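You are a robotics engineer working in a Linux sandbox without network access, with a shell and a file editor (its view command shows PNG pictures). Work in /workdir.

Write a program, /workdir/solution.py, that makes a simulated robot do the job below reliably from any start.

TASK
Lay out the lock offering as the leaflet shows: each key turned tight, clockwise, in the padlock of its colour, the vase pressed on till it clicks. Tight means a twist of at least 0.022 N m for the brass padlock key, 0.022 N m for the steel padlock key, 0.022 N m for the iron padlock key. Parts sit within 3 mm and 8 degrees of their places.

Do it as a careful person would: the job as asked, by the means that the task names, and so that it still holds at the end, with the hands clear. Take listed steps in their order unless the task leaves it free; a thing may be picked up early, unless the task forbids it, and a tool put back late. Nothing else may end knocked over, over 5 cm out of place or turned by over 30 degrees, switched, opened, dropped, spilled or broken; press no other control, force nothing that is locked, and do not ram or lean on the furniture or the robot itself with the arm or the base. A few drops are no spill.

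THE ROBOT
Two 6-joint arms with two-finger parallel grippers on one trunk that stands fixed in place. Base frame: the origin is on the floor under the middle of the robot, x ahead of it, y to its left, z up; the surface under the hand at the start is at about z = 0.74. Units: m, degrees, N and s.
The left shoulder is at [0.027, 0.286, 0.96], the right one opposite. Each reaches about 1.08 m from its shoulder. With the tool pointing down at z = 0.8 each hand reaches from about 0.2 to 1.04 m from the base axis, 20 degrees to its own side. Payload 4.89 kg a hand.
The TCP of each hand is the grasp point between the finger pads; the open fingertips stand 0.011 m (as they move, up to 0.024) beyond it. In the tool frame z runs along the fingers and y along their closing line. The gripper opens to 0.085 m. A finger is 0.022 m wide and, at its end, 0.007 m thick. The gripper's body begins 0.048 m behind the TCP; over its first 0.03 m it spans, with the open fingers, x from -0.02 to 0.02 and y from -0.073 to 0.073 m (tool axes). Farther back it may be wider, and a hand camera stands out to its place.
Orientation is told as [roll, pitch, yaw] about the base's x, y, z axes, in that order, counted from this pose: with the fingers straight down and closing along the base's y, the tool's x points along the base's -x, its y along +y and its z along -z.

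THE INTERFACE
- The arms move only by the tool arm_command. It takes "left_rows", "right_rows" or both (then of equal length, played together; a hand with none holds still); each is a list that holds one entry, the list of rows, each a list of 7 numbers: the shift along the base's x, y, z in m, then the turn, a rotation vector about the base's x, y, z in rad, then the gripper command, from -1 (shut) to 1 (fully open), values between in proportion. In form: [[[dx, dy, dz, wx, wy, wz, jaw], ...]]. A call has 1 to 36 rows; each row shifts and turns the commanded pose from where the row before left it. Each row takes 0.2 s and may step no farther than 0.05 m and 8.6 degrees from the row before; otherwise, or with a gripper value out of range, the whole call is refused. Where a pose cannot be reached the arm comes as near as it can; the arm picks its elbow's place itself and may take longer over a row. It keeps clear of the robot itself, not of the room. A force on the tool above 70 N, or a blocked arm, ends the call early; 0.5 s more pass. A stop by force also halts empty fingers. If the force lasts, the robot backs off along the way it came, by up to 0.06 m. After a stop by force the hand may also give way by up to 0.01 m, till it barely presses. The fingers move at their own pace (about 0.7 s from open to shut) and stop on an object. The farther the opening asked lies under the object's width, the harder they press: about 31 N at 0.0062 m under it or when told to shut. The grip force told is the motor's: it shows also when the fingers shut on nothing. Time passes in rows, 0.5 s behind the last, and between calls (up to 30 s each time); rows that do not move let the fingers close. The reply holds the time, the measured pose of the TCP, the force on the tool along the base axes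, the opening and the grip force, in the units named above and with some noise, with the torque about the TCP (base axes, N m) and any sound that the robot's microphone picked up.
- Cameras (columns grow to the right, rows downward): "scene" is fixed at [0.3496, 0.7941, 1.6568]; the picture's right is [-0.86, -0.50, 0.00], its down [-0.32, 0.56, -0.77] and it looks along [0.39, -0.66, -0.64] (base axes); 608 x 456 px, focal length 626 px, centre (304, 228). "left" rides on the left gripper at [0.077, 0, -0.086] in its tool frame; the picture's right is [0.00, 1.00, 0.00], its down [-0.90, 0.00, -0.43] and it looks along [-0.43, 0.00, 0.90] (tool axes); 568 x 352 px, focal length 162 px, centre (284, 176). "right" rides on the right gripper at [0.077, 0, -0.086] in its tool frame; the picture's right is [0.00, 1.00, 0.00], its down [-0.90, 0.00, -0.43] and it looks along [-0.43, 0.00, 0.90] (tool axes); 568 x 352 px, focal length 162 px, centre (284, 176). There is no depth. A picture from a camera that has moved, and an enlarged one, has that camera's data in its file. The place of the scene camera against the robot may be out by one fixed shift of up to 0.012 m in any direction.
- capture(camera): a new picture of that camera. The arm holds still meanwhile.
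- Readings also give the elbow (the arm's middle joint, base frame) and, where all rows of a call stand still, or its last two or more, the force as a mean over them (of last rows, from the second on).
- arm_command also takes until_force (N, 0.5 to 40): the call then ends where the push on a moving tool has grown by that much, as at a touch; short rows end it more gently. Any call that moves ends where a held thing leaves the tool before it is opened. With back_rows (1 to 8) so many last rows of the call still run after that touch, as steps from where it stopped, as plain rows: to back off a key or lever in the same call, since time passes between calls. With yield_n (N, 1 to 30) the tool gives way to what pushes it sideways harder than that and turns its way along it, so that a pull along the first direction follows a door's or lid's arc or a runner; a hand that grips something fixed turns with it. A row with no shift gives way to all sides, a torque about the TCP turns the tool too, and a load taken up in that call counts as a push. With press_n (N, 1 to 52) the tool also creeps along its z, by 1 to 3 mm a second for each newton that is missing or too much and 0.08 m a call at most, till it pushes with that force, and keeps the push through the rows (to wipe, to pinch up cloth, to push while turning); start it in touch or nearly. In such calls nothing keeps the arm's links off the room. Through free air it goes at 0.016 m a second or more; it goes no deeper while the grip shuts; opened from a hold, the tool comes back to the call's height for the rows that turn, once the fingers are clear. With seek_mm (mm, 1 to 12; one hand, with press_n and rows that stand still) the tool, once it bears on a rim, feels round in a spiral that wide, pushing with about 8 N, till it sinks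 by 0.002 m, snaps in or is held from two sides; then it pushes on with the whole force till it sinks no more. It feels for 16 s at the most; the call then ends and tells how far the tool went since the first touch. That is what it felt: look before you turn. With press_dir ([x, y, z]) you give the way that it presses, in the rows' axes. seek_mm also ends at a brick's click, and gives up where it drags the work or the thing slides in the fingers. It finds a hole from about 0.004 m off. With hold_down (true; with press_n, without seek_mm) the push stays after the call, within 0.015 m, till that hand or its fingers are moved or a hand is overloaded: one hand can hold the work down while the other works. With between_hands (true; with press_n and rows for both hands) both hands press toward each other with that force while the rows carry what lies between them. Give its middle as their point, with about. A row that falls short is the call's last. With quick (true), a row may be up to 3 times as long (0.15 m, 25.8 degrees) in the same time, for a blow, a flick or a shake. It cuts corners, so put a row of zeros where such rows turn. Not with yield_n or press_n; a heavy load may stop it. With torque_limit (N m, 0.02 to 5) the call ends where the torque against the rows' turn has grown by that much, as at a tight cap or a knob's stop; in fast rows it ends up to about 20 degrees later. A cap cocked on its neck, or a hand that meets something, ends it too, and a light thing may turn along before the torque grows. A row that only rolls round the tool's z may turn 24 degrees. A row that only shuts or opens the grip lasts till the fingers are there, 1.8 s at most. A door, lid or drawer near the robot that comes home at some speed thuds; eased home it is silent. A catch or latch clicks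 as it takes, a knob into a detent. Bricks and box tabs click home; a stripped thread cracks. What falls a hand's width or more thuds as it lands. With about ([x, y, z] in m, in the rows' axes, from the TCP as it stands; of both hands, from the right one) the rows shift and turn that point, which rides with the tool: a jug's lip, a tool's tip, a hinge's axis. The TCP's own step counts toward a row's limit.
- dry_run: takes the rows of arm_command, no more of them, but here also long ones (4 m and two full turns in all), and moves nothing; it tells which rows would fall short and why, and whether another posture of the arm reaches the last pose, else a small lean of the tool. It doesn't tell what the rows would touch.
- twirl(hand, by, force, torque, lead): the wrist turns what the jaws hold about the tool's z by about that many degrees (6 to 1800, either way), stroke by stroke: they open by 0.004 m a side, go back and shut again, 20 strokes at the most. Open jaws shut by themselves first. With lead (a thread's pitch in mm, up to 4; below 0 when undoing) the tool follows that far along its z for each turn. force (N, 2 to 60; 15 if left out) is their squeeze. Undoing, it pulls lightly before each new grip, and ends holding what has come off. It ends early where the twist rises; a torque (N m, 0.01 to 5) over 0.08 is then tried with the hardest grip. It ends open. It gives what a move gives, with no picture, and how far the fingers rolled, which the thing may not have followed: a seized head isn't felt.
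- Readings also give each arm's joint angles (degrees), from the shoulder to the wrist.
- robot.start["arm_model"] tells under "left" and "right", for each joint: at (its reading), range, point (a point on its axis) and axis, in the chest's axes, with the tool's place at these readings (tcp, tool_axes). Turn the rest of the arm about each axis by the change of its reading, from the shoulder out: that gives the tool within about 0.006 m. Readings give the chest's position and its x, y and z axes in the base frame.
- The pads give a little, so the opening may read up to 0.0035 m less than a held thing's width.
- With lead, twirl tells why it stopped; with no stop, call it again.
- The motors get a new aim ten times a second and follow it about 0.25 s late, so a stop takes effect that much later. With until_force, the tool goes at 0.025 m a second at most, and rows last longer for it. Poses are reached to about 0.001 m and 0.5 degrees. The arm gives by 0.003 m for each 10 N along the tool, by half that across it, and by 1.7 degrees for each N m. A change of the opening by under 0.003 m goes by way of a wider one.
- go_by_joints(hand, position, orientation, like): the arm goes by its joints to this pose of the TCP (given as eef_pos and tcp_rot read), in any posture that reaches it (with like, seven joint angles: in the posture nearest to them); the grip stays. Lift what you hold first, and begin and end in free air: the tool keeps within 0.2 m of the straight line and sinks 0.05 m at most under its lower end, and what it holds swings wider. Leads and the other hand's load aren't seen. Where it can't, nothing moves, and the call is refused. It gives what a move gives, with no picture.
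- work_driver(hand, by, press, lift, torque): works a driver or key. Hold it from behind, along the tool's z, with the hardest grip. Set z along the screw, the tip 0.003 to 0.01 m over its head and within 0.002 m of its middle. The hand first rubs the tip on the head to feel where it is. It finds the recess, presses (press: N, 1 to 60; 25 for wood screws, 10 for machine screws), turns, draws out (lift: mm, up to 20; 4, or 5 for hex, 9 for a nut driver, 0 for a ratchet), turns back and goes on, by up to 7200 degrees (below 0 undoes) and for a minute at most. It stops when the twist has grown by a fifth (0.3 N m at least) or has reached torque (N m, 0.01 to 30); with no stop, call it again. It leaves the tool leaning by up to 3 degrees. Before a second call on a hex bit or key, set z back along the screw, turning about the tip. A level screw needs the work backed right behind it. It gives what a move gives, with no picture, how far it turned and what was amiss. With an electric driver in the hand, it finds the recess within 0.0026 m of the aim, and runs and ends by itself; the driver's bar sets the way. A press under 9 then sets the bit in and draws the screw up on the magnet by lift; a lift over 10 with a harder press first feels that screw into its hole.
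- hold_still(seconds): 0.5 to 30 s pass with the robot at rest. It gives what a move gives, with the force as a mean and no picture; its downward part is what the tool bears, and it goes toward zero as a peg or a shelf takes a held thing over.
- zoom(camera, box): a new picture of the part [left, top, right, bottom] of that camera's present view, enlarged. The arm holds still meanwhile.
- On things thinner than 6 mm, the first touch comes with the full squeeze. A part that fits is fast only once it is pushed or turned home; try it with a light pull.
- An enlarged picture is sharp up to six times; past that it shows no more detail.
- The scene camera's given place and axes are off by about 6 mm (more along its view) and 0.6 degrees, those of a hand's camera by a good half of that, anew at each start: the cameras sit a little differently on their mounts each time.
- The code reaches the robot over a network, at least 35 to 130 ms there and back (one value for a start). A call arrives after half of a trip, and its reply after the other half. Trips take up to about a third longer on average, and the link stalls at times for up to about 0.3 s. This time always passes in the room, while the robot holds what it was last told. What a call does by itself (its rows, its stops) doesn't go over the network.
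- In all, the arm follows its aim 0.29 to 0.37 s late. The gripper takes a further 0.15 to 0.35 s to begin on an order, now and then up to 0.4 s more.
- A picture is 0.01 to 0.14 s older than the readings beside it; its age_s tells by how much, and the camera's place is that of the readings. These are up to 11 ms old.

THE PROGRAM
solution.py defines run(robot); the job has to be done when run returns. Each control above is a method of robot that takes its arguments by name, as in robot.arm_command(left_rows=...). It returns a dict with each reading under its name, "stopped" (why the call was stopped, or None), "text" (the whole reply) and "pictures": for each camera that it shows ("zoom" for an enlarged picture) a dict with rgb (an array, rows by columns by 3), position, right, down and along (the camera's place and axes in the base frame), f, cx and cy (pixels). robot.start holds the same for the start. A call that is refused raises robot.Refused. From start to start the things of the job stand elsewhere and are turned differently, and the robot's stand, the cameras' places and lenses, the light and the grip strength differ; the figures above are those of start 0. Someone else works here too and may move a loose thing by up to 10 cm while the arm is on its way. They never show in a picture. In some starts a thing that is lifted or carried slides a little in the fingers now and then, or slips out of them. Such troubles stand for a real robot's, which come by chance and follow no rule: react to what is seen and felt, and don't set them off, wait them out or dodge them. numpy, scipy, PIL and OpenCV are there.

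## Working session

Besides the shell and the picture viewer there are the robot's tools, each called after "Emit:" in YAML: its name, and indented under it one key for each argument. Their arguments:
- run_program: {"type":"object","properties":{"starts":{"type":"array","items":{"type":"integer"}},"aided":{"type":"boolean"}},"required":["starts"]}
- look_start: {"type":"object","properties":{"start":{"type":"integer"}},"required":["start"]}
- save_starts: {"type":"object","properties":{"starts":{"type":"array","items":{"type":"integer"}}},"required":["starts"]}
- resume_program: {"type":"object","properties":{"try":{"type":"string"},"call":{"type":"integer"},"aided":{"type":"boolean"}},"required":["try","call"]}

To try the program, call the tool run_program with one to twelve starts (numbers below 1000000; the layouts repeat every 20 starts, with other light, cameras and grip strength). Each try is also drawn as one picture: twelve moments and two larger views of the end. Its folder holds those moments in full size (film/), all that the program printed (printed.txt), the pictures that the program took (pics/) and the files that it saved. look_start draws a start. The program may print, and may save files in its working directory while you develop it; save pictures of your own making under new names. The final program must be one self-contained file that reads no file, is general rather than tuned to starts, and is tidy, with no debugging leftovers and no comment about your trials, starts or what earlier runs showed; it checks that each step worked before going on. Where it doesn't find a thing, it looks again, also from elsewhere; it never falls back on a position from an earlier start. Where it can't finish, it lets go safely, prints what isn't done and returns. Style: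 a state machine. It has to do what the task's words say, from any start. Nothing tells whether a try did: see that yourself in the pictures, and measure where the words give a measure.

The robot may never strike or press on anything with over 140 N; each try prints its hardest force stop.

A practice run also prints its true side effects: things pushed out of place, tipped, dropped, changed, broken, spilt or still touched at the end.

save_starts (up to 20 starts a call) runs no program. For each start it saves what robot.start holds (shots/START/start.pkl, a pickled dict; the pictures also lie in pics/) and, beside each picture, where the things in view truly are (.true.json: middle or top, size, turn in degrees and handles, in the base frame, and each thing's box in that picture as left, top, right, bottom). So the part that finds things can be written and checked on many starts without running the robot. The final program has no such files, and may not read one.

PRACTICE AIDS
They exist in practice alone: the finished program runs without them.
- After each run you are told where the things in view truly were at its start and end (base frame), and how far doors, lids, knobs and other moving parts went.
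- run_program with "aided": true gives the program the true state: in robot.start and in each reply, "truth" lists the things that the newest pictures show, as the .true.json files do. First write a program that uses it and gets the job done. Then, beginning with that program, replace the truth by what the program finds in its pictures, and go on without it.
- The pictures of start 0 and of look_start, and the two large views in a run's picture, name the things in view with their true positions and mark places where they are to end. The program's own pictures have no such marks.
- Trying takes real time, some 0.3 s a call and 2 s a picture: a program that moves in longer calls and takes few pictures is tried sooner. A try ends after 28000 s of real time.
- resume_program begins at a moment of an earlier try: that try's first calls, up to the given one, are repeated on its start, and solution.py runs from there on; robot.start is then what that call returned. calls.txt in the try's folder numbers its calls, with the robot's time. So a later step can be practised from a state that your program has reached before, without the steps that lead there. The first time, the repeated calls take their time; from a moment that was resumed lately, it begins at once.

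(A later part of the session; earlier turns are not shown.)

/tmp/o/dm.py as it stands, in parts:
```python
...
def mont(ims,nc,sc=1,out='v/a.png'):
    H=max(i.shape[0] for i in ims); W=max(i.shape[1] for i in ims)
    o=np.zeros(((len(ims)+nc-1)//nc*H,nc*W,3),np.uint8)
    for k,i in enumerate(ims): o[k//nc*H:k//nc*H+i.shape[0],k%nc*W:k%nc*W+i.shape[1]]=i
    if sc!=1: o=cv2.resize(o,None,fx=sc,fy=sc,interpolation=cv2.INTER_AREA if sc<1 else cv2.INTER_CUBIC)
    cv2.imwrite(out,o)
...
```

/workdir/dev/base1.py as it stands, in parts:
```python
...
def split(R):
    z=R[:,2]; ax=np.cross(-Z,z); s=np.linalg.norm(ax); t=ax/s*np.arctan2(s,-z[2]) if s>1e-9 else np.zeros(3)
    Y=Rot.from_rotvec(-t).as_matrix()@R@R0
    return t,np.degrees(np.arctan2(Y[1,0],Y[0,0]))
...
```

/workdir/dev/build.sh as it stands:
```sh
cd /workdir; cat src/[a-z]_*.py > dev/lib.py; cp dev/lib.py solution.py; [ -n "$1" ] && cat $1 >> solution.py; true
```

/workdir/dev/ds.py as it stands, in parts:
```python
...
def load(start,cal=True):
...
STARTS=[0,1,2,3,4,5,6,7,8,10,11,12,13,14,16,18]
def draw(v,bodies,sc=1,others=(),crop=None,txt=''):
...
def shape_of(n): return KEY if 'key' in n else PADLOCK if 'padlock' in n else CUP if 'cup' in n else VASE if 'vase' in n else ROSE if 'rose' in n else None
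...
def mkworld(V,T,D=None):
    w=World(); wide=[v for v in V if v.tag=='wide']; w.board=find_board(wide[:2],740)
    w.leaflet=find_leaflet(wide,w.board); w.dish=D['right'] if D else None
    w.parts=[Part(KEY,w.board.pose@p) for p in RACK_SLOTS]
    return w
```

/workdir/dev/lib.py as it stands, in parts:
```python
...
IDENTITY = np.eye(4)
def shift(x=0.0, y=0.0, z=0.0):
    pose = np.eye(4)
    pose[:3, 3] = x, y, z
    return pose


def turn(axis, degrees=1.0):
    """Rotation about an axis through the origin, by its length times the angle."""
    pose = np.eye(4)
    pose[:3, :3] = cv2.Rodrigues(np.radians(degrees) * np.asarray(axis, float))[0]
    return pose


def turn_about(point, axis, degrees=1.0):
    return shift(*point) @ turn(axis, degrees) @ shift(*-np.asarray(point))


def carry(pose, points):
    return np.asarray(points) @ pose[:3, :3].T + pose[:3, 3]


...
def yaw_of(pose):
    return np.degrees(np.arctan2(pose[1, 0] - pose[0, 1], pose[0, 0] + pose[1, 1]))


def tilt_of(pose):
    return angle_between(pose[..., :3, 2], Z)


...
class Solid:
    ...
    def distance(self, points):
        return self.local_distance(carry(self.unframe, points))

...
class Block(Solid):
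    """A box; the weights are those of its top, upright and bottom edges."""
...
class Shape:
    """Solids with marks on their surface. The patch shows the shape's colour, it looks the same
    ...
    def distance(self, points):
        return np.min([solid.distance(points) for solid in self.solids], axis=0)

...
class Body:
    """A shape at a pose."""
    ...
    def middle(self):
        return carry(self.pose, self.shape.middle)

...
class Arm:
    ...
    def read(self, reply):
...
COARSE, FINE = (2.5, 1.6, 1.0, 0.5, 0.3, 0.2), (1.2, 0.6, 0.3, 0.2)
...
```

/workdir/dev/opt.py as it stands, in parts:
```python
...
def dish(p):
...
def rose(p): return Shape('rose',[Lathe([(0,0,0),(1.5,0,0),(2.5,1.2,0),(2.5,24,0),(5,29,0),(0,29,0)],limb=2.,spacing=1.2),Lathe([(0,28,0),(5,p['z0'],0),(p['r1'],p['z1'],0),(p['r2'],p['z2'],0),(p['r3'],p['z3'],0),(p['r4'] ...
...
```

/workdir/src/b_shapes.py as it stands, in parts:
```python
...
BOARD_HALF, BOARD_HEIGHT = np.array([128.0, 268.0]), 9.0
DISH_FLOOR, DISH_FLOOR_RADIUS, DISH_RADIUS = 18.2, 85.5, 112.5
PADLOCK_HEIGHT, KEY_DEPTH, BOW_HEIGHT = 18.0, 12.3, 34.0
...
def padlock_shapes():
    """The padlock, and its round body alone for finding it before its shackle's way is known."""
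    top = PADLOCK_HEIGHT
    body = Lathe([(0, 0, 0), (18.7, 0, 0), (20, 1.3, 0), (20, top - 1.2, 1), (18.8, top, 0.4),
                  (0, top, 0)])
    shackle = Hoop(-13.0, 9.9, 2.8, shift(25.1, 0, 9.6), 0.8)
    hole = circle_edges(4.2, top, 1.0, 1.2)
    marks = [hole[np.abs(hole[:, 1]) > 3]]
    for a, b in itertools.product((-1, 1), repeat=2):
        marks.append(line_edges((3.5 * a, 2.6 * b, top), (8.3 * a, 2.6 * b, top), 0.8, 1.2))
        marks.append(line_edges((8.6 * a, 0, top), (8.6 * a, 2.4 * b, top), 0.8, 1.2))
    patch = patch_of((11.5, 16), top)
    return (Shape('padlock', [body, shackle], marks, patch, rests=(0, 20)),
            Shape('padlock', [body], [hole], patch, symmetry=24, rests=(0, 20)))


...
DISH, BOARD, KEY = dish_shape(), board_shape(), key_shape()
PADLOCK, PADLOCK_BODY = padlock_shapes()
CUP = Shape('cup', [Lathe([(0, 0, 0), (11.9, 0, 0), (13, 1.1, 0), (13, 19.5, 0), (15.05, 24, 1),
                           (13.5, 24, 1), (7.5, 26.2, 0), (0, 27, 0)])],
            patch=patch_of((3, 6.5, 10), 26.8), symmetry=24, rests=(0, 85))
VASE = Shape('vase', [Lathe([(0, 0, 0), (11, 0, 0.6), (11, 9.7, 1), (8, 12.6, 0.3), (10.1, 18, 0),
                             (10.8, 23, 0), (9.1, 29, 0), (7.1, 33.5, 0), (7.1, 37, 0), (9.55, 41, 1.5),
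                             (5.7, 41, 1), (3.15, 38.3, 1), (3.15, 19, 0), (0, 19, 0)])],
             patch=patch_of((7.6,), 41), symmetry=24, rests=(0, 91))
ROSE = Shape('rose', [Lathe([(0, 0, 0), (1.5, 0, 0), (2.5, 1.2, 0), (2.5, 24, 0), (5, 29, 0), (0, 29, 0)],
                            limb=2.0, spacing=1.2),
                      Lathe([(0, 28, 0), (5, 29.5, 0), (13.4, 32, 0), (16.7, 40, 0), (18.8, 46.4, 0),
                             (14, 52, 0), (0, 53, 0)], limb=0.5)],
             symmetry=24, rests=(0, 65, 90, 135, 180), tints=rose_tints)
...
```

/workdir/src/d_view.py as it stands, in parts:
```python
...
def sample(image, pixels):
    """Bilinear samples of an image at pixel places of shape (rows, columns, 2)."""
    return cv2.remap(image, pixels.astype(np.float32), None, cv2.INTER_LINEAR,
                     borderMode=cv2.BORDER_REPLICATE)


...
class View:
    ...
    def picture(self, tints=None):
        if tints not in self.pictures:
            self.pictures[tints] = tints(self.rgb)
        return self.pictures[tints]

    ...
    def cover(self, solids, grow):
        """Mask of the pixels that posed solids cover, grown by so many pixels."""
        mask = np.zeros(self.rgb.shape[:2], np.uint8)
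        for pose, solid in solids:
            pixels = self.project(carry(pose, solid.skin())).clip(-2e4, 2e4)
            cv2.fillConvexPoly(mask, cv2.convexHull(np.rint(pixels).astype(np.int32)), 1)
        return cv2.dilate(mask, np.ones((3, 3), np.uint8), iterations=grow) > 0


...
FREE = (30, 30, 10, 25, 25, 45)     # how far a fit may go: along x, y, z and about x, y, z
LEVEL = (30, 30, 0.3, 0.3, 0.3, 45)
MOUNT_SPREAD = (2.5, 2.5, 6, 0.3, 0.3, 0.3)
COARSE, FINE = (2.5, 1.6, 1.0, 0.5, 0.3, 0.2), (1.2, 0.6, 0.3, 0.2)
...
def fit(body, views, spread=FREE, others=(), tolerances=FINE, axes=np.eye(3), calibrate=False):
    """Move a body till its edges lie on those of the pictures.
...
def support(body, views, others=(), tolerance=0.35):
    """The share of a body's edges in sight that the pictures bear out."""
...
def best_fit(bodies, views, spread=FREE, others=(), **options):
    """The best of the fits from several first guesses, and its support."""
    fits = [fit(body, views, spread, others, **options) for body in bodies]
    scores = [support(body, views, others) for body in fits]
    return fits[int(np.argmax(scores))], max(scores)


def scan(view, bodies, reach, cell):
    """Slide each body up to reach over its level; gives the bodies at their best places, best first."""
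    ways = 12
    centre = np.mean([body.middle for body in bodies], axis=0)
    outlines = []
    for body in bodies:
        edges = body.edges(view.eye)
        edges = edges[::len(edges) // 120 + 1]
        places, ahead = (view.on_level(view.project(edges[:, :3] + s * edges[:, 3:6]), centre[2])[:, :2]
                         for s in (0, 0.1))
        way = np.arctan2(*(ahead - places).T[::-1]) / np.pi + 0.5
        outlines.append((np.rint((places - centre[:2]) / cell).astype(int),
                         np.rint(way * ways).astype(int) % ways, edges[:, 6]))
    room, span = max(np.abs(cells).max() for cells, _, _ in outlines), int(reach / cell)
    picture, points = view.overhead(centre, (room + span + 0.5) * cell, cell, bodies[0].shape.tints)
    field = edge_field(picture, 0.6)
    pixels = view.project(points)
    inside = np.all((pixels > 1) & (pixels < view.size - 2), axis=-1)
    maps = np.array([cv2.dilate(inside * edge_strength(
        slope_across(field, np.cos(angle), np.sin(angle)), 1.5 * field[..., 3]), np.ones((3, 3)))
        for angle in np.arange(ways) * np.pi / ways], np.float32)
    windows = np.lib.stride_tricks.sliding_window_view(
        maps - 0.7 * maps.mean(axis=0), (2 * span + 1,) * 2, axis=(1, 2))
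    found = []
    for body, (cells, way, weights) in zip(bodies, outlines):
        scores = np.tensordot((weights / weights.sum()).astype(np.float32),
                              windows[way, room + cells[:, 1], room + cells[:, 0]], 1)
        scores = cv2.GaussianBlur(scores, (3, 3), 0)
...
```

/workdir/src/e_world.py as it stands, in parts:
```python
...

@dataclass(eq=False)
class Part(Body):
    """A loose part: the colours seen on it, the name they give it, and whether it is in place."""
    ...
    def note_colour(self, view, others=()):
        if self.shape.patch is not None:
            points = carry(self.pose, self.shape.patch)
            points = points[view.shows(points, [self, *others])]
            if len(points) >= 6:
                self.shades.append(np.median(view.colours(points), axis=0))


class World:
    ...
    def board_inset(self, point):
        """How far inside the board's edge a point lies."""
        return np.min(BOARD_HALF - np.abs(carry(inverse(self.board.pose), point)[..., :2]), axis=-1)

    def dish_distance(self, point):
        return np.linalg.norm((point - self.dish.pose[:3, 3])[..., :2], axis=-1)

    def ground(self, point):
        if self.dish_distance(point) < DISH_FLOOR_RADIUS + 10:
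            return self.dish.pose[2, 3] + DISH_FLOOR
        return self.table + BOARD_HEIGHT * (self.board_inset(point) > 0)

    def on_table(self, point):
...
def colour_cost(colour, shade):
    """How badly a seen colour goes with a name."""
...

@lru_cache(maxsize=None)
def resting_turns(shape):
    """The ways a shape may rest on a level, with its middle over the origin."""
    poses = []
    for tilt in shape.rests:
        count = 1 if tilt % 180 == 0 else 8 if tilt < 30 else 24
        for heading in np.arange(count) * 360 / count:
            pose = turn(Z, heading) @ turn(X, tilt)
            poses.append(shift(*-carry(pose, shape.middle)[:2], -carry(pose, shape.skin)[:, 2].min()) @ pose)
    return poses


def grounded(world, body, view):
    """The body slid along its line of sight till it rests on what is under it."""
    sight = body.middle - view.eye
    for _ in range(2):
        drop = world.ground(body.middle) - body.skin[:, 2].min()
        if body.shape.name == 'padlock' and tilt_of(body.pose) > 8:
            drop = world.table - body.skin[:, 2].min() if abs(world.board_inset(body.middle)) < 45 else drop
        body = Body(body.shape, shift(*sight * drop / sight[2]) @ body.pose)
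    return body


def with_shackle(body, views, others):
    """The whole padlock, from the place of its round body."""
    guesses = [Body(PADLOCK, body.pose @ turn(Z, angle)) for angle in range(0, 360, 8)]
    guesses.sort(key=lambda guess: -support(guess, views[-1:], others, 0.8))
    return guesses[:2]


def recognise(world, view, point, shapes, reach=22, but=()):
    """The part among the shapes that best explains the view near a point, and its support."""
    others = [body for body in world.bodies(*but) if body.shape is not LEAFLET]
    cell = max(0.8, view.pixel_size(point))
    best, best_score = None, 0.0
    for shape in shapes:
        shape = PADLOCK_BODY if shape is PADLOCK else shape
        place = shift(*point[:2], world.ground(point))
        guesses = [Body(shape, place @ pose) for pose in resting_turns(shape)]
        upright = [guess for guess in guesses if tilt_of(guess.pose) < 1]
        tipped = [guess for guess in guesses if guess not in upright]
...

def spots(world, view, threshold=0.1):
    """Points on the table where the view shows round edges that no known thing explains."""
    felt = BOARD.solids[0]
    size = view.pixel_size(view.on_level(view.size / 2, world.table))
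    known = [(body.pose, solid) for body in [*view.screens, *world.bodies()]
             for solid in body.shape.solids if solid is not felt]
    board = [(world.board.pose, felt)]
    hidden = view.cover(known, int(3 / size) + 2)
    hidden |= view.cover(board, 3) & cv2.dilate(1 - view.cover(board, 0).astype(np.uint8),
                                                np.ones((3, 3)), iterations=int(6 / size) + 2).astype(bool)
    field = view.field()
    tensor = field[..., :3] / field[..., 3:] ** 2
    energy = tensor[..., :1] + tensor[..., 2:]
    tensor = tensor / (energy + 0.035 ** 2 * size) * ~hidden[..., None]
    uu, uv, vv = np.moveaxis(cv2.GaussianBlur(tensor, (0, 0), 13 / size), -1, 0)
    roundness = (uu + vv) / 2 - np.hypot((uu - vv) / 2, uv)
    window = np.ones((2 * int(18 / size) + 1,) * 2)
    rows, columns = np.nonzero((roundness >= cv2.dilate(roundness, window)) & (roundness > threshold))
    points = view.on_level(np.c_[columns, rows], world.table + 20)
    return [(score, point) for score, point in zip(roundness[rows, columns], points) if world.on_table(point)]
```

View /workdir/v/a.png

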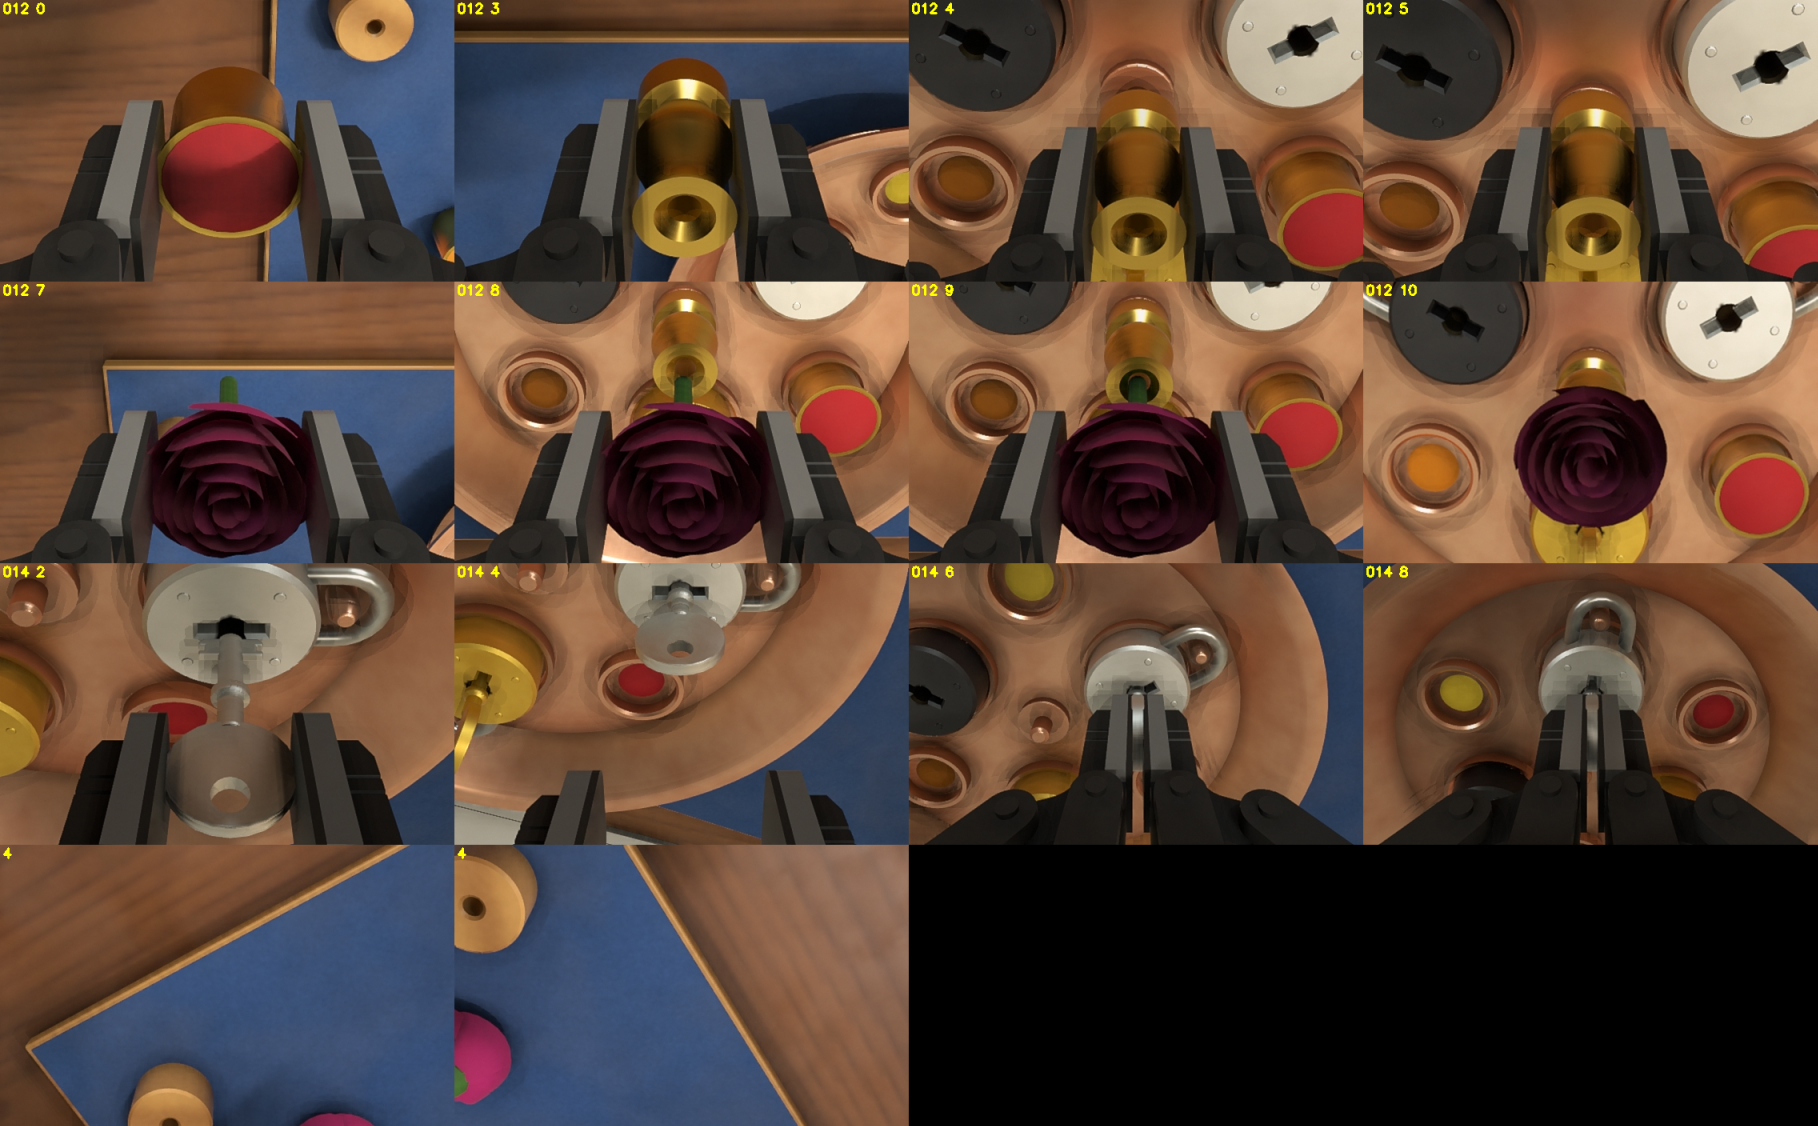

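```bash
cd /workdir
python - <<'E'
s=open('src/e_world.py').read()
a=s.index('@lru_cache(maxsize=None)\ndef resting_turns'); b=s.index('def spots(')
s=s[:a]+'''@lru_cache(maxsize=None)
def resting_turns(shape, tilt, count):
    """A shape resting on a level at a tilt, in so many headings, its middle over the origin."""
    pose = turn(X, tilt)
    pose = shift(*-carry(pose, shape.middle)[:2], -carry(pose, shape.skin)[:, 2].min()) @ pose
    return [turn(Z, heading) @ pose for heading in np.arange(count) * 360 / count]


def grounded(world, body, view):
    """The body slid along its line of sight till it rests on what is under it."""
    sight = body.middle - view.eye
    for _ in range(2):
        body = Body(body.shape, shift(*sight * -world.gap_under(body) / sight[2]) @ body.pose)
    return body


def settled(world, body, views, others):
    """The body as it must stand if it is nearly upright on a level. A round one is turned
    about its axis till its x is level."""
    ground = world.ground(body.pose[:3, 3])
    if tilt_of(body.pose) < 3.5 and abs(body.pose[2, 3] - ground) < 2.0:
        upright = shift(*body.pose[:2, 3], ground) @ turn(Z, yaw_of(body.pose))
        return fit(Body(body.shape, upright), views, STANDING, others)
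    if body.shape.symmetry > 2:
        spin = np.degrees(np.arctan2(-body.pose[2, 0], body.pose[2, 1]))
        return Body(body.shape, body.pose @ turn(Z, spin))
    return body


def with_shackle(body, views, others):
    """Guesses at the whole padlock, from the place of its round body."""
    guesses = [Body(PADLOCK, body.pose @ turn(Z, angle)) for angle in range(0, 360, 8)]
    return sorted(guesses, key=lambda guess: -support(guess, views, others, 0.8))[:2]


def plausible(world, body, views, others):
    """Whether the body rests on something, lies in nothing else, and is pink only if a rose."""
    if abs(world.gap_under(body)) > 12 or min(other.distance(body.middle[None])[0] for other in others) < 1:
        return False
    solid = max(body.shape.solids, key=lambda solid: np.prod(solid.high - solid.low))
    pink = np.hstack([view.picture(rose_tints)[view.cover([(body.pose, solid)], 0), 0] > 30 for view in views])
    return len(pink) > 0 and (pink.mean() > 0.5) == (body.shape is ROSE)


def recognise(world, views, point, shapes, reach=25, but=()):
    """The body, among the shapes, that best explains the views near a point, and its support."""
    others = world.bodies(*but)
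    place = shift(*point[:2], world.ground(point))
    found = [(None, 0.0)]
    for shape in shapes:
        rough = PADLOCK_BODY if shape is PADLOCK else shape
        guesses = []
        for view, tilt in itertools.product(views, shape.rests):
            count = 1 if tilt % 180 == 0 else 8 if tilt < 30 else 24
            bodies = [Body(rough, place @ pose) for pose in resting_turns(rough, tilt, count)]
            guesses += [grounded(world, body, view) for body in scan(view, bodies, reach, 1.0, others)[:3]]
        guesses.sort(key=lambda guess: -support(guess, views, others, 1.2))
        for guess in guesses[:5]:
            body = fit(guess, views, RESTING, others, (1.8, 1.0, 0.5, 0.3))
            if shape is PADLOCK:
                if support(body, views, others) < 0.3:
                    continue
                body, _ = best_fit(with_shackle(body, views, others), views, RESTING, others)
            if plausible(world, body, views, others):
                found.append((body, support(body, views, others)))
    body, score = max(found, key=lambda entry: entry[1])
    return body and settled(world, body, views, others), score


'''+s[b:]
s=s.replace('''    def ground(self, point):
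        if self.dish_distance(point) < DISH_FLOOR_RADIUS + 10:
            return self.dish.pose[2, 3] + DISH_FLOOR
        return self.table + BOARD_HEIGHT * (self.board_inset(point) > 0)
''','''    def ground(self, points):
        """The height of the dish, the board or the table under points."""
        radius = self.dish_distance(points)
        in_dish = self.dish.pose[2, 3] + DISH_FLOOR + (radius - DISH_FLOOR_RADIUS).clip(0)
        return np.where(radius < DISH_RADIUS - 4, in_dish,
                        self.table + BOARD_HEIGHT * (self.board_inset(points) > 0))

    def gap_under(self, body):
        skin = body.skin
        return np.min(skin[:, 2] - self.ground(skin))
''')
open('src/e_world.py','w').write(s)
s=open('src/d_view.py').read()
s=s.replace('''LEVEL = (30, 30, 0.3, 0.3, 0.3, 45)
''','''RESTING = (10, 10, 2, 10, 10, 20)
LEVEL = (30, 30, 0.3, 0.3, 0.3, 45)
STANDING = (30, 30, 0.01, 0.01, 0.01, 45)
''')
s=s.replace("def scan(view, bodies, reach, cell):","def scan(view, bodies, reach, cell, others=()):")
s=s.replace('''    inside = np.all((pixels > 1) & (pixels < view.size - 2), axis=-1)
''','''    inside = np.all((pixels > 1) & (pixels < view.size - 2), axis=-1)
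    inside &= sample(view.cover(standing_solids([*view.screens, *others]), 3).astype(np.uint8), pixels) == 0
''')
s=s.replace('''def scan(view''','''def standing_solids(bodies):
    """The posed solids that stand in front of the board's felt and the dish's bowl."""
    return [(body.pose, solid) for body in bodies
            for solid in body.shape.solids[body.shape in (BOARD, DISH):]]


def scan(view''')
s=s.replace('''        return cv2.dilate(mask, np.ones((3, 3), np.uint8), iterations=grow) > 0''','''        return cv2.dilate(mask, np.ones((2 * grow + 1,) * 2)) > 0''')
open('src/d_view.py','w').write(s)
s=open('src/b_shapes.py').read()
s=s.replace("marks, patch, rests=(0, 20))","marks, patch, rests=(0, 20, 90, 180))").replace("symmetry=24, rests=(0, 20)))","symmetry=24))").replace("rests=(0, 85))","rests=(0, 85, 180))").replace("rests=(0, 91))","rests=(0, 91, 180))")
open('src/b_shapes.py','w').write(s)
E
sh dev/build.sh
cat > dev/t6.py <<'E'
from ds import *
import time
from multiprocessing import Pool
cv2.setNumThreads(1)
def job(s):
    V,T,arms,D=load(s); w=mkworld(V,T,D); out=[]; ims=[]; rng=np.random.default_rng(s)
    for n,t in T.items():
        sh=shape_of(n)
        if sh in (None,KEY) or (s==4 and sh is ROSE): continue
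        c=1e3*np.array(t['centre']); vs=[v for v in V if v.tag==n]
        t0=time.time(); p=c+np.r_[rng.normal(0,6,2),0]
        res={k.name:recognise(w,vs,p,[k]) for k in (PADLOCK,CUP,VASE,ROSE)}
        b,sc=max(res.values(),key=lambda r:r[1])
        second=sorted((r[1],k) for k,r in res.items())[-2]
        err=np.linalg.norm((b.middle-c)[:2]); ok=b.shape is sh and err<3
        part=Part(b.shape,b.pose)
        for v in vs: part.note_colour(v,w.bodies())
        line=f"{s} {n} -> {b.shape.name} {sc:.2f} (2nd {second[1]} {second[0]:.2f}) err {err:.1f} tilt {tilt_of(b.pose):.0f}/{t['tilt']} gap {w.gap_under(b):.1f} t {time.time()-t0:.1f} {len(vs)}"
        out.append((ok,sc,second[0],line,n,part.shades,tilt_of(b.pose),s))
        if not ok or sc-second[0]<.15 or sc<.55: ims+=[draw(v,[b],.7,crop=340,txt=f"{s} {n[:8]} {b.shape.name} {sc:.2f}") for v in vs]
    return out,ims
R=Pool(2).map(job,STARTS if len(sys.argv)<2 else list(map(int,sys.argv[1:])))
O=[o for r in R for o in r[0]]; ims=[i for r in R for i in r[1]]
pickle.dump(O,open('/tmp/O.pkl','wb'))
for o in O:
    if not o[0] or o[1]-o[2]<.15 or o[1]<.55 or o[6]>1: print('OK ' if o[0] else 'BAD',o[3])
print(len(O),sum(o[0] for o in O),np.percentile([o[1] for o in O if o[0]],[0,10,50,90]).round(2),np.percentile([o[2] for o in O if o[0]],[10,50,90,100]).round(2))
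if ims: mont(ims[:40],8,1)
E
export OMP_NUM_THREADS=1 OPENBLAS_NUM_THREADS=1; time python dev/t6.py
```

```text
OK  0 steel padlock -> padlock 0.80 (2nd cup 0.32) err 1.4 tilt 26/26 gap 0.0 t 2.7 2
OK  0 iron padlock -> padlock 0.79 (2nd cup 0.26) err 1.9 tilt 178/0 gap 0.8 t 2.5 2
OK  0 kumkum cup -> cup 0.81 (2nd vase 0.31) err 0.6 tilt 85/85 gap 0.5 t 1.9 2
OK  0 pink rose -> rose 0.88 (2nd vase 0.00) err 2.0 tilt 6/0 gap 0.6 t 1.9 2
OK  1 brass padlock -> padlock 0.85 (2nd cup 0.31) err 1.2 tilt 178/0 gap -0.0 t 2.9 2
OK  1 steel padlock -> padlock 0.90 (2nd vase 0.36) err 1.3 tilt 179/0 gap -0.1 t 3.0 2
OK  2 brass padlock -> padlock 0.90 (2nd vase 0.32) err 1.5 tilt 178/0 gap -0.1 t 2.8 2
OK  2 steel padlock -> padlock 0.85 (2nd cup 0.30) err 1.0 tilt 26/26 gap 0.5 t 2.8 2
OK  2 iron padlock -> padlock 0.84 (2nd cup 0.31) err 1.1 tilt 178/0 gap -0.2 t 2.5 2
OK  3 brass padlock -> padlock 0.89 (2nd cup 0.32) err 0.4 tilt 178/0 gap -0.8 t 2.9 2
OK  3 steel padlock -> padlock 0.84 (2nd vase 0.35) err 1.0 tilt 17/17 gap -0.0 t 3.1 2
OK  3 pink rose -> rose 0.81 (2nd vase 0.00) err 1.9 tilt 5/0 gap -0.0 t 2.6 2
OK  4 brass padlock -> padlock 0.92 (2nd cup 0.31) err 1.4 tilt 15/15 gap -0.1 t 2.9 2
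OK  4 kumkum cup -> cup 0.84 (2nd padlock 0.42) err 1.0 tilt 84/85 gap -0.4 t 1.9 2
OK  4 turmeric cup -> cup 0.78 (2nd vase 0.34) err 0.4 tilt 84/85 gap -0.2 t 1.2 2
OK  5 brass padlock -> padlock 0.78 (2nd vase 0.35) err 1.1 tilt 178/0 gap -2.0 t 3.0 2
OK  5 iron padlock -> padlock 0.83 (2nd cup 0.35) err 1.2 tilt 179/0 gap -0.4 t 3.0 2
OK  5 pink rose -> rose 0.84 (2nd vase 0.00) err 2.2 tilt 5/0 gap 0.2 t 1.9 2
OK  6 steel padlock -> padlock 0.92 (2nd vase 0.39) err 1.7 tilt 178/0 gap 0.3 t 3.2 2
OK  6 iron padlock -> padlock 0.88 (2nd cup 0.33) err 1.3 tilt 161/20 gap 0.4 t 2.9 2
OK  7 brass padlock -> padlock 0.87 (2nd cup 0.27) err 0.9 tilt 178/0 gap -0.8 t 3.1 2
OK  7 steel padlock -> padlock 0.86 (2nd vase 0.38) err 1.3 tilt 178/0 gap -0.7 t 3.1 2
OK  7 iron padlock -> padlock 0.79 (2nd cup 0.36) err 0.8 tilt 16/16 gap -0.5 t 3.0 2
OK  8 brass padlock -> padlock 0.80 (2nd vase 0.36) err 1.6 tilt 178/0 gap -1.3 t 3.0 2
OK  8 steel padlock -> padlock 0.86 (2nd cup 0.36) err 1.5 tilt 178/0 gap -1.4 t 2.8 2
OK  8 rice cup -> cup 0.77 (2nd vase 0.34) err 0.6 tilt 85/85 gap -0.4 t 1.4 2
OK  10 brass padlock -> padlock 0.86 (2nd vase 0.36) err 1.6 tilt 18/18 gap -0.8 t 2.9 2
OK  10 steel padlock -> padlock 0.88 (2nd cup 0.35) err 1.6 tilt 178/0 gap -0.7 t 3.0 2
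OK  10 turmeric cup -> cup 0.74 (2nd vase 0.33) err 0.5 tilt 85/85 gap 0.5 t 2.3 2
OK  11 brass padlock -> padlock 0.86 (2nd vase 0.33) err 0.7 tilt 179/0 gap -0.2 t 2.8 2
OK  11 steel padlock -> padlock 0.82 (2nd vase 0.29) err 0.5 tilt 22/22 gap -0.1 t 2.9 2
OK  11 pink rose -> rose 0.83 (2nd vase 0.00) err 2.7 tilt 7/0 gap 0.6 t 1.3 2
OK  12 brass padlock -> padlock 0.82 (2nd cup 0.39) err 1.1 tilt 179/0 gap 0.4 t 3.5 2
OK  12 steel padlock -> padlock 0.88 (2nd cup 0.44) err 1.3 tilt 179/0 gap 0.4 t 3.8 2
OK  12 iron padlock -> padlock 0.84 (2nd cup 0.29) err 0.7 tilt 178/0 gap 0.4 t 3.5 2
OK  12 kumkum cup -> cup 0.80 (2nd vase 0.38) err 0.8 tilt 84/85 gap 0.2 t 2.7 2
OK  13 brass padlock -> padlock 0.86 (2nd cup 0.34) err 1.5 tilt 178/0 gap 1.5 t 3.4 2
OK  13 steel padlock -> padlock 0.86 (2nd cup 0.32) err 1.3 tilt 178/0 gap 1.6 t 3.6 2
OK  14 steel padlock -> padlock 0.91 (2nd cup 0.35) err 1.5 tilt 179/0 gap -1.3 t 3.1 2
OK  14 iron padlock -> padlock 0.84 (2nd vase 0.28) err 1.2 tilt 178/0 gap -1.5 t 3.3 2
OK  14 rice cup -> cup 0.77 (2nd vase 0.37) err 0.6 tilt 84/85 gap -1.3 t 1.6 2
OK  14 pink rose -> rose 0.78 (2nd vase 0.00) err 2.1 tilt 7/0 gap -0.8 t 1.6 2
OK  16 brass padlock -> padlock 0.89 (2nd cup 0.33) err 1.1 tilt 178/0 gap -0.3 t 3.8 2
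OK  18 brass padlock -> padlock 0.87 (2nd cup 0.39) err 1.3 tilt 26/26 gap 0.3 t 3.2 2
OK  18 brass bud vase -> vase 0.83 (2nd cup 0.35) err 0.3 tilt 91/91 gap 0.2 t 2.0 2
127 127 [0.74 0.79 0.86 0.92] [0.14 0.33 0.39 0.51]
real	2m44.478s
user	5m8.278s
sys	0m1.916s
```

```bash
cd /workdir; python - <<'E'
s=open('src/e_world.py').read()
a=s.index('def settled'); b=s.index('def plausible')
s=s[:a]+'''def settled(world, body, views, others):
    """The body standing upright on its level, if the views agree with that as well.
    Otherwise a round one is turned about its axis till its x is level."""
    middle, ground = body.middle, world.ground(body.middle)
    if tilt_of(body.pose) < 14 and abs(body.pose[2, 3] - ground) < 3:
        upright = turn(Z, yaw_of(body.pose))
        upright = shift(*(middle - carry(upright, body.shape.middle))[:2], ground) @ upright
        upright = fit(Body(body.shape, upright), views, STANDING, others)
        if support(upright, views, others, 0.6) > support(body, views, others, 0.6) - 0.08:
            return upright
    if body.shape.symmetry > 2:
        spin = np.degrees(np.arctan2(-body.pose[2, 0], body.pose[2, 1]))
        return Body(body.shape, body.pose @ turn(Z, spin))
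    return body


def whole_padlock(body, views, others):
    """The padlock from its round body: which way its shackle lies, and which face has the keyhole."""
    flip = turn_about((0, 0, PADLOCK_HEIGHT / 2), X, 180)
    facing = np.mean([view.eye - body.middle for view in views], axis=0) @ body.pose[:3, 2] > 0
    guesses = [Body(PADLOCK, body.pose @ (IDENTITY if facing else flip) @ turn(Z, angle))
               for angle in range(0, 360, 8)]
    guesses.sort(key=lambda guess: -support(guess, views, others, 0.8))
    padlock, _ = best_fit(guesses[:2], views, RESTING, others)
    if support(Body(KEYHOLE, padlock.pose), views, others, 0.5) < 0.35:
        return fit(Body(PADLOCK, padlock.pose @ flip), views, RESTING, others)
    return padlock


'''+s[b:]
a=s.index("        for guess in guesses[:5]:"); b=s.index("def spots(")
s=s[:a]+'''        fits = [fit(guess, views, RESTING, others, (1.8, 1.0, 0.5, 0.3)) for guess in guesses[:5]]
        fits = [body for body in fits if plausible(world, body, views, others)]
        if fits:
            body = max(fits, key=lambda body: support(body, views, others))
            body = whole_padlock(body, views, others) if shape is PADLOCK else body
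            found.append((body, support(body, views, others)))
            if found[-1][1] > SURE:
                break
    body, score = max(found, key=lambda entry: entry[1])
    return (settled(world, body, views, others), score) if score > SEEN else (None, score)


'''+s[b:]
s=s.replace('''@dataclass(eq=False)
class Part''','''SEEN, SURE = 0.52, 0.72     # shares of a shape's edges that the pictures must bear out


@dataclass(eq=False)
class Part''')
open('src/e_world.py','w').write(s)
s=open('src/b_shapes.py').read()
s=s.replace("rests=(0, 20, 90, 180))","rests=(0, 20, 90))")
s=s.replace('''Shape('padlock', [body], [hole], patch, symmetry=24))''','''Shape('padlock', [body], [hole], symmetry=24),
            Shape('keyhole', [Block((-9, -9, 0), (9, 9, top))], marks))''')
s=s.replace('''"""The padlock, and its round body alone for finding it before its shackle's way is known."""''','''"""The padlock, its round body alone, and its keyhole alone."""''')
s=s.replace("PADLOCK, PADLOCK_BODY = ","PADLOCK, PADLOCK_BODY, KEYHOLE = ")
open('src/b_shapes.py','w').write(s)
s=open('dev/t6.py').read()
s=s.replace("ok=b.shape is sh and err<3","ok=b.shape is sh and err<2 and abs(tilt_of(b.pose)-t['tilt'])<3").replace(" or o[6]>1","").replace("gap {w.gap_under(b):.1f}","gap {w.gap_under(b):.1f} kh {support(Body(KEYHOLE,b.pose),vs,(),.5):.2f}")
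open('dev/t6.py','w').write(s)
E
sh dev/build.sh; export OMP_NUM_THREADS=1 OPENBLAS_NUM_THREADS=1; time python dev/t6.py; python - <<'E'
import pickle,numpy as np
O=pickle.load(open('/tmp/O.pkl','rb'))
print('keyhole',sorted(float(o[3].split('kh ')[1][:4]) for o in O if 'padlock' in o[4])[:8])
for n in sorted({o[4] for o in O}):
    if 'rose' in n or 'vase' in n: continue
    S=np.array([s for o in O if o[4]==n for s in o[5]])+4; r,g,b=S.T; q=lambda x:np.percentile(x,[0,10,50,90,100]).round(2)
    print(n,len(S),'g/r',q(g/r),'yel',q((g-b)/(g+b)),'g',q(g).round())
print([(o[7],o[4][:4],[s.round().tolist() for s in o[5]]) for o in O if o[6]>60])
E
```

```text
BAD 0 pink rose -> rose 0.88 (2nd vase 0.00) err 2.0 tilt 6/0 gap 0.6 kh 0.34 t 1.2 2
127 126 [0.74 0.79 0.85 0.92] [0.25 0.34 0.4  0.51]
keyhole [0.73, 0.73, 0.73, 0.76, 0.79, 0.79, 0.8, 0.81]
brass padlock 32 g/r [0.77 0.78 0.83 0.87 0.99] yel [0.28 0.42 0.45 0.49 0.5 ] g [118. 126. 149. 196. 256.]
iron padlock 32 g/r [0.91 0.94 1.   1.03 1.08] yel [0.   0.01 0.02 0.05 0.08] g [46. 50. 60. 71. 89.]
kumkum cup 32 g/r [0.27 0.27 0.3  0.62 0.79] yel [-0.05 -0.04 -0.02  0.24  0.39] g [31. 33. 49. 60. 99.]
rice cup 32 g/r [0.7  0.72 0.77 0.81 0.82] yel [0.46 0.49 0.54 0.58 0.61] g [ 84. 109. 144. 170. 181.]
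steel padlock 32 g/r [0.94 0.96 1.   1.02 1.06] yel [0.01 0.03 0.04 0.07 0.09] g [125. 136. 171. 207. 258.]
turmeric cup 32 g/r [0.55 0.58 0.6  0.64 0.68] yel [0.36 0.47 0.53 0.57 0.59] g [ 40.  62. 128. 151. 167.]
[(0, 'kumk', [[122.0, 95.0, 39.0], [84.0, 51.0, 28.0]]), (4, 'kumk', [[71.0, 27.0, 18.0], [96.0, 62.0, 35.0]]), (4, 'turm', [[75.0, 47.0, 20.0], [99.0, 53.0, 13.0]]), (8, 'rice', [[187.0, 144.0, 41.0], [109.0, 80.0, 18.0]]), (10, 'turm', [[63.0, 36.0, 10.0], [81.0, 44.0, 8.0]]), (12, 'kumk', [[54.0, 29.0, 16.0], [68.0, 42.0, 26.0]]), (14, 'rice', [[133.0, 93.0, 24.0], [151.0, 107.0, 37.0]]), (18, 'bras', [])]
real	2m6.697s
user	4m6.769s
sys	0m1.726s
```

```bash
cd /workdir; sed -i 's/others, 0.6) - 0.08:/others, 0.6) - 0.15:/; s/.kumkum.: 0.27, .turmeric.: 0.55, .rice.: 0.80/'"'kumkum': 0.28, 'turmeric': 0.58, 'rice': 0.79"'/' src/e_world.py; sh dev/build.sh; cat > dev/t8.py <<'E'
from ds import *
ims=[]
for s in STARTS:
    V,T,arms,D=load(s); w=mkworld(V,T,D); o=f'{s} '
    vs=[v for v in V if v.tag=='rack']; C=[]
    for k,m in zip(w.parts,('steel','brass','iron')):
        t=T[m+' padlock key']; oth=w.bodies(k)
        b=fit(k,vs,(8,8,1,3,3,8),oth,COARSE); k.pose=b.pose
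        for v in vs: k.note_colour(v,oth)
        sh=np.median(k.shades,0); C.append([colour_cost(c,sh) for c in('steel','brass','iron')])
        e=(carry(b.pose,[0,0,23])-1e3*np.array(t['centre']))
        o+=f"| {support(b,vs,oth):.2f} {e.round(1)} t{tilt_of(b.pose):.1f} y{yaw_of(b.pose):.0f} {sh.round().astype(int)} "
    print(o,linear_sum_assignment(C)[1])
    if s in (0,5,7,13): ims+=[draw(v,w.parts,1) for v in vs]
mont(ims,4,.8)
E
python dev/t8.py
```

```text
0 | 0.66 [-0.4  0.1  1.9] t1.0 y90 [129 112  96] | 0.58 [-0.3  0.3  1.2] t0.7 y92 [141 103  38] | 0.58 [0.4 0.5 1.1] t2.6 y90 [61 51 41]  [0 1 2]
1 | 0.65 [0.7 0.2 0.4] t1.1 y90 [115 104  98] | 0.60 [ 1.1  0.4 -0.1] t1.9 y90 [124  95  41] | 0.56 [ 0.5 -0.1  0.1] t0.9 y89 [58 53 48]  [0 1 2]
2 | 0.74 [-0.7 -0.4  0.1] t1.2 y88 [125 115 111] | 0.67 [-0.5 -0.3 -0.1] t1.3 y89 [145 106  45] | 0.67 [-0.5 -0.5  0. ] t1.2 y88 [67 60 57]  [0 1 2]
3 | 0.60 [ 0.1  0.2 -0.4] t1.0 y90 [120 108  99] | 0.57 [ 0.5  0.7 -0.8] t1.7 y91 [127  94  37] | 0.59 [-0.1  0.8 -0.4] t1.3 y89 [54 48 40]  [0 1 2]
4 | 0.72 [ 0.4 -0.   1.3] t1.3 y90 [126 103  89] | 0.63 [ 0.6 -0.1  1.3] t1.2 y90 [139  91  42] | 0.63 [1.2 0.3 0.8] t3.2 y89 [62 54 48]  [0 1 2]
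5 | 0.67 [-0.6 -0.1  0.7] t0.8 y90 [163 136 120] | 0.62 [0.4 0.1 0.4] t0.7 y90 [172 118  48] | 0.60 [ 0.3  0.1 -0.3] t1.1 y90 [78 65 58]  [0 1 2]
6 | 0.68 [-0.1  0.2  1.7] t0.9 y90 [118 107  93] | 0.58 [-0.1  0.2  1.7] t1.1 y91 [146 107  51] | 0.53 [-0.1  0.3  1.4] t2.2 y90 [67 63 59]  [0 1 2]
7 | 0.70 [-0.4  0.2  0.3] t1.1 y88 [130 105  89] | 0.63 [ 0.2  0.5 -0.2] t1.4 y89 [137  89  33] | 0.59 [0.3 0.6 0.1] t1.3 y88 [65 52 43]  [0 1 2]
8 | 0.66 [-0.1  0.5 -0.2] t0.3 y90 [122 100  84] | 0.66 [0.  0.5 0. ] t0.9 y90 [134  88  40] | 0.60 [ 0.1  0.8 -0.1] t1.3 y90 [68 61 51]  [0 1 2]
10 | 0.64 [ 0.1 -0.4  0.3] t1.0 y90 [115 111 100] | 0.62 [ 0.3 -0.3  0.1] t1.3 y90 [123  93  36] | 0.59 [ 0.  -0.4  0. ] t0.9 y90 [45 42 38]  [0 1 2]
11 | 0.72 [-0.2 -0.1  1.3] t1.5 y90 [108  95  88] | 0.64 [ 0.8 -0.1  1.1] t1.7 y91 [120  82  33] | 0.65 [0.9 0.3 0.7] t3.1 y90 [52 46 40]  [0 1 2]
12 | 0.62 [0.2 0.4 0.4] t1.5 y90 [99 85 75] | 0.60 [0.1 0.5 0.4] t1.1 y90 [125  81  34] | 0.58 [-0.4  0.7 -0.2] t0.6 y90 [55 44 37]  [0 1 2]
13 | 0.72 [ 0.2 -0.1  2.2] t1.8 y90 [106  94  90] | 0.67 [ 0.2 -0.2  2.2] t1.9 y90 [120  84  35] | 0.69 [ 0.4 -0.3  1.8] t2.2 y90 [52 48 42]  [0 1 2]
14 | 0.75 [ 0.5 -0.1  0.3] t1.6 y90 [103  85  78] | 0.67 [ 0.5 -0.   0.4] t1.8 y90 [125  82  32] | 0.69 [ 0.7  0.1 -0.2] t2.0 y90 [52 46 38]  [0 1 2]
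16 | 0.73 [ 0.6  0.1 -0.3] t0.9 y90 [159 146 135] | 0.70 [ 0.6  0.4 -0.5] t1.0 y90 [171 130  58] | 0.69 [ 0.4  0.5 -0.4] t0.8 y90 [65 63 59]  [0 1 2]
18 | 0.77 [0.1 0.5 0.9] t0.9 y90 [125 105  88] | 0.67 [0.2 0.6 0.9] t1.1 y90 [157 103  46] | 0.68 [0.1 1.6 0.5] t3.8 y90 [69 60 52]  [0 1 2]
```

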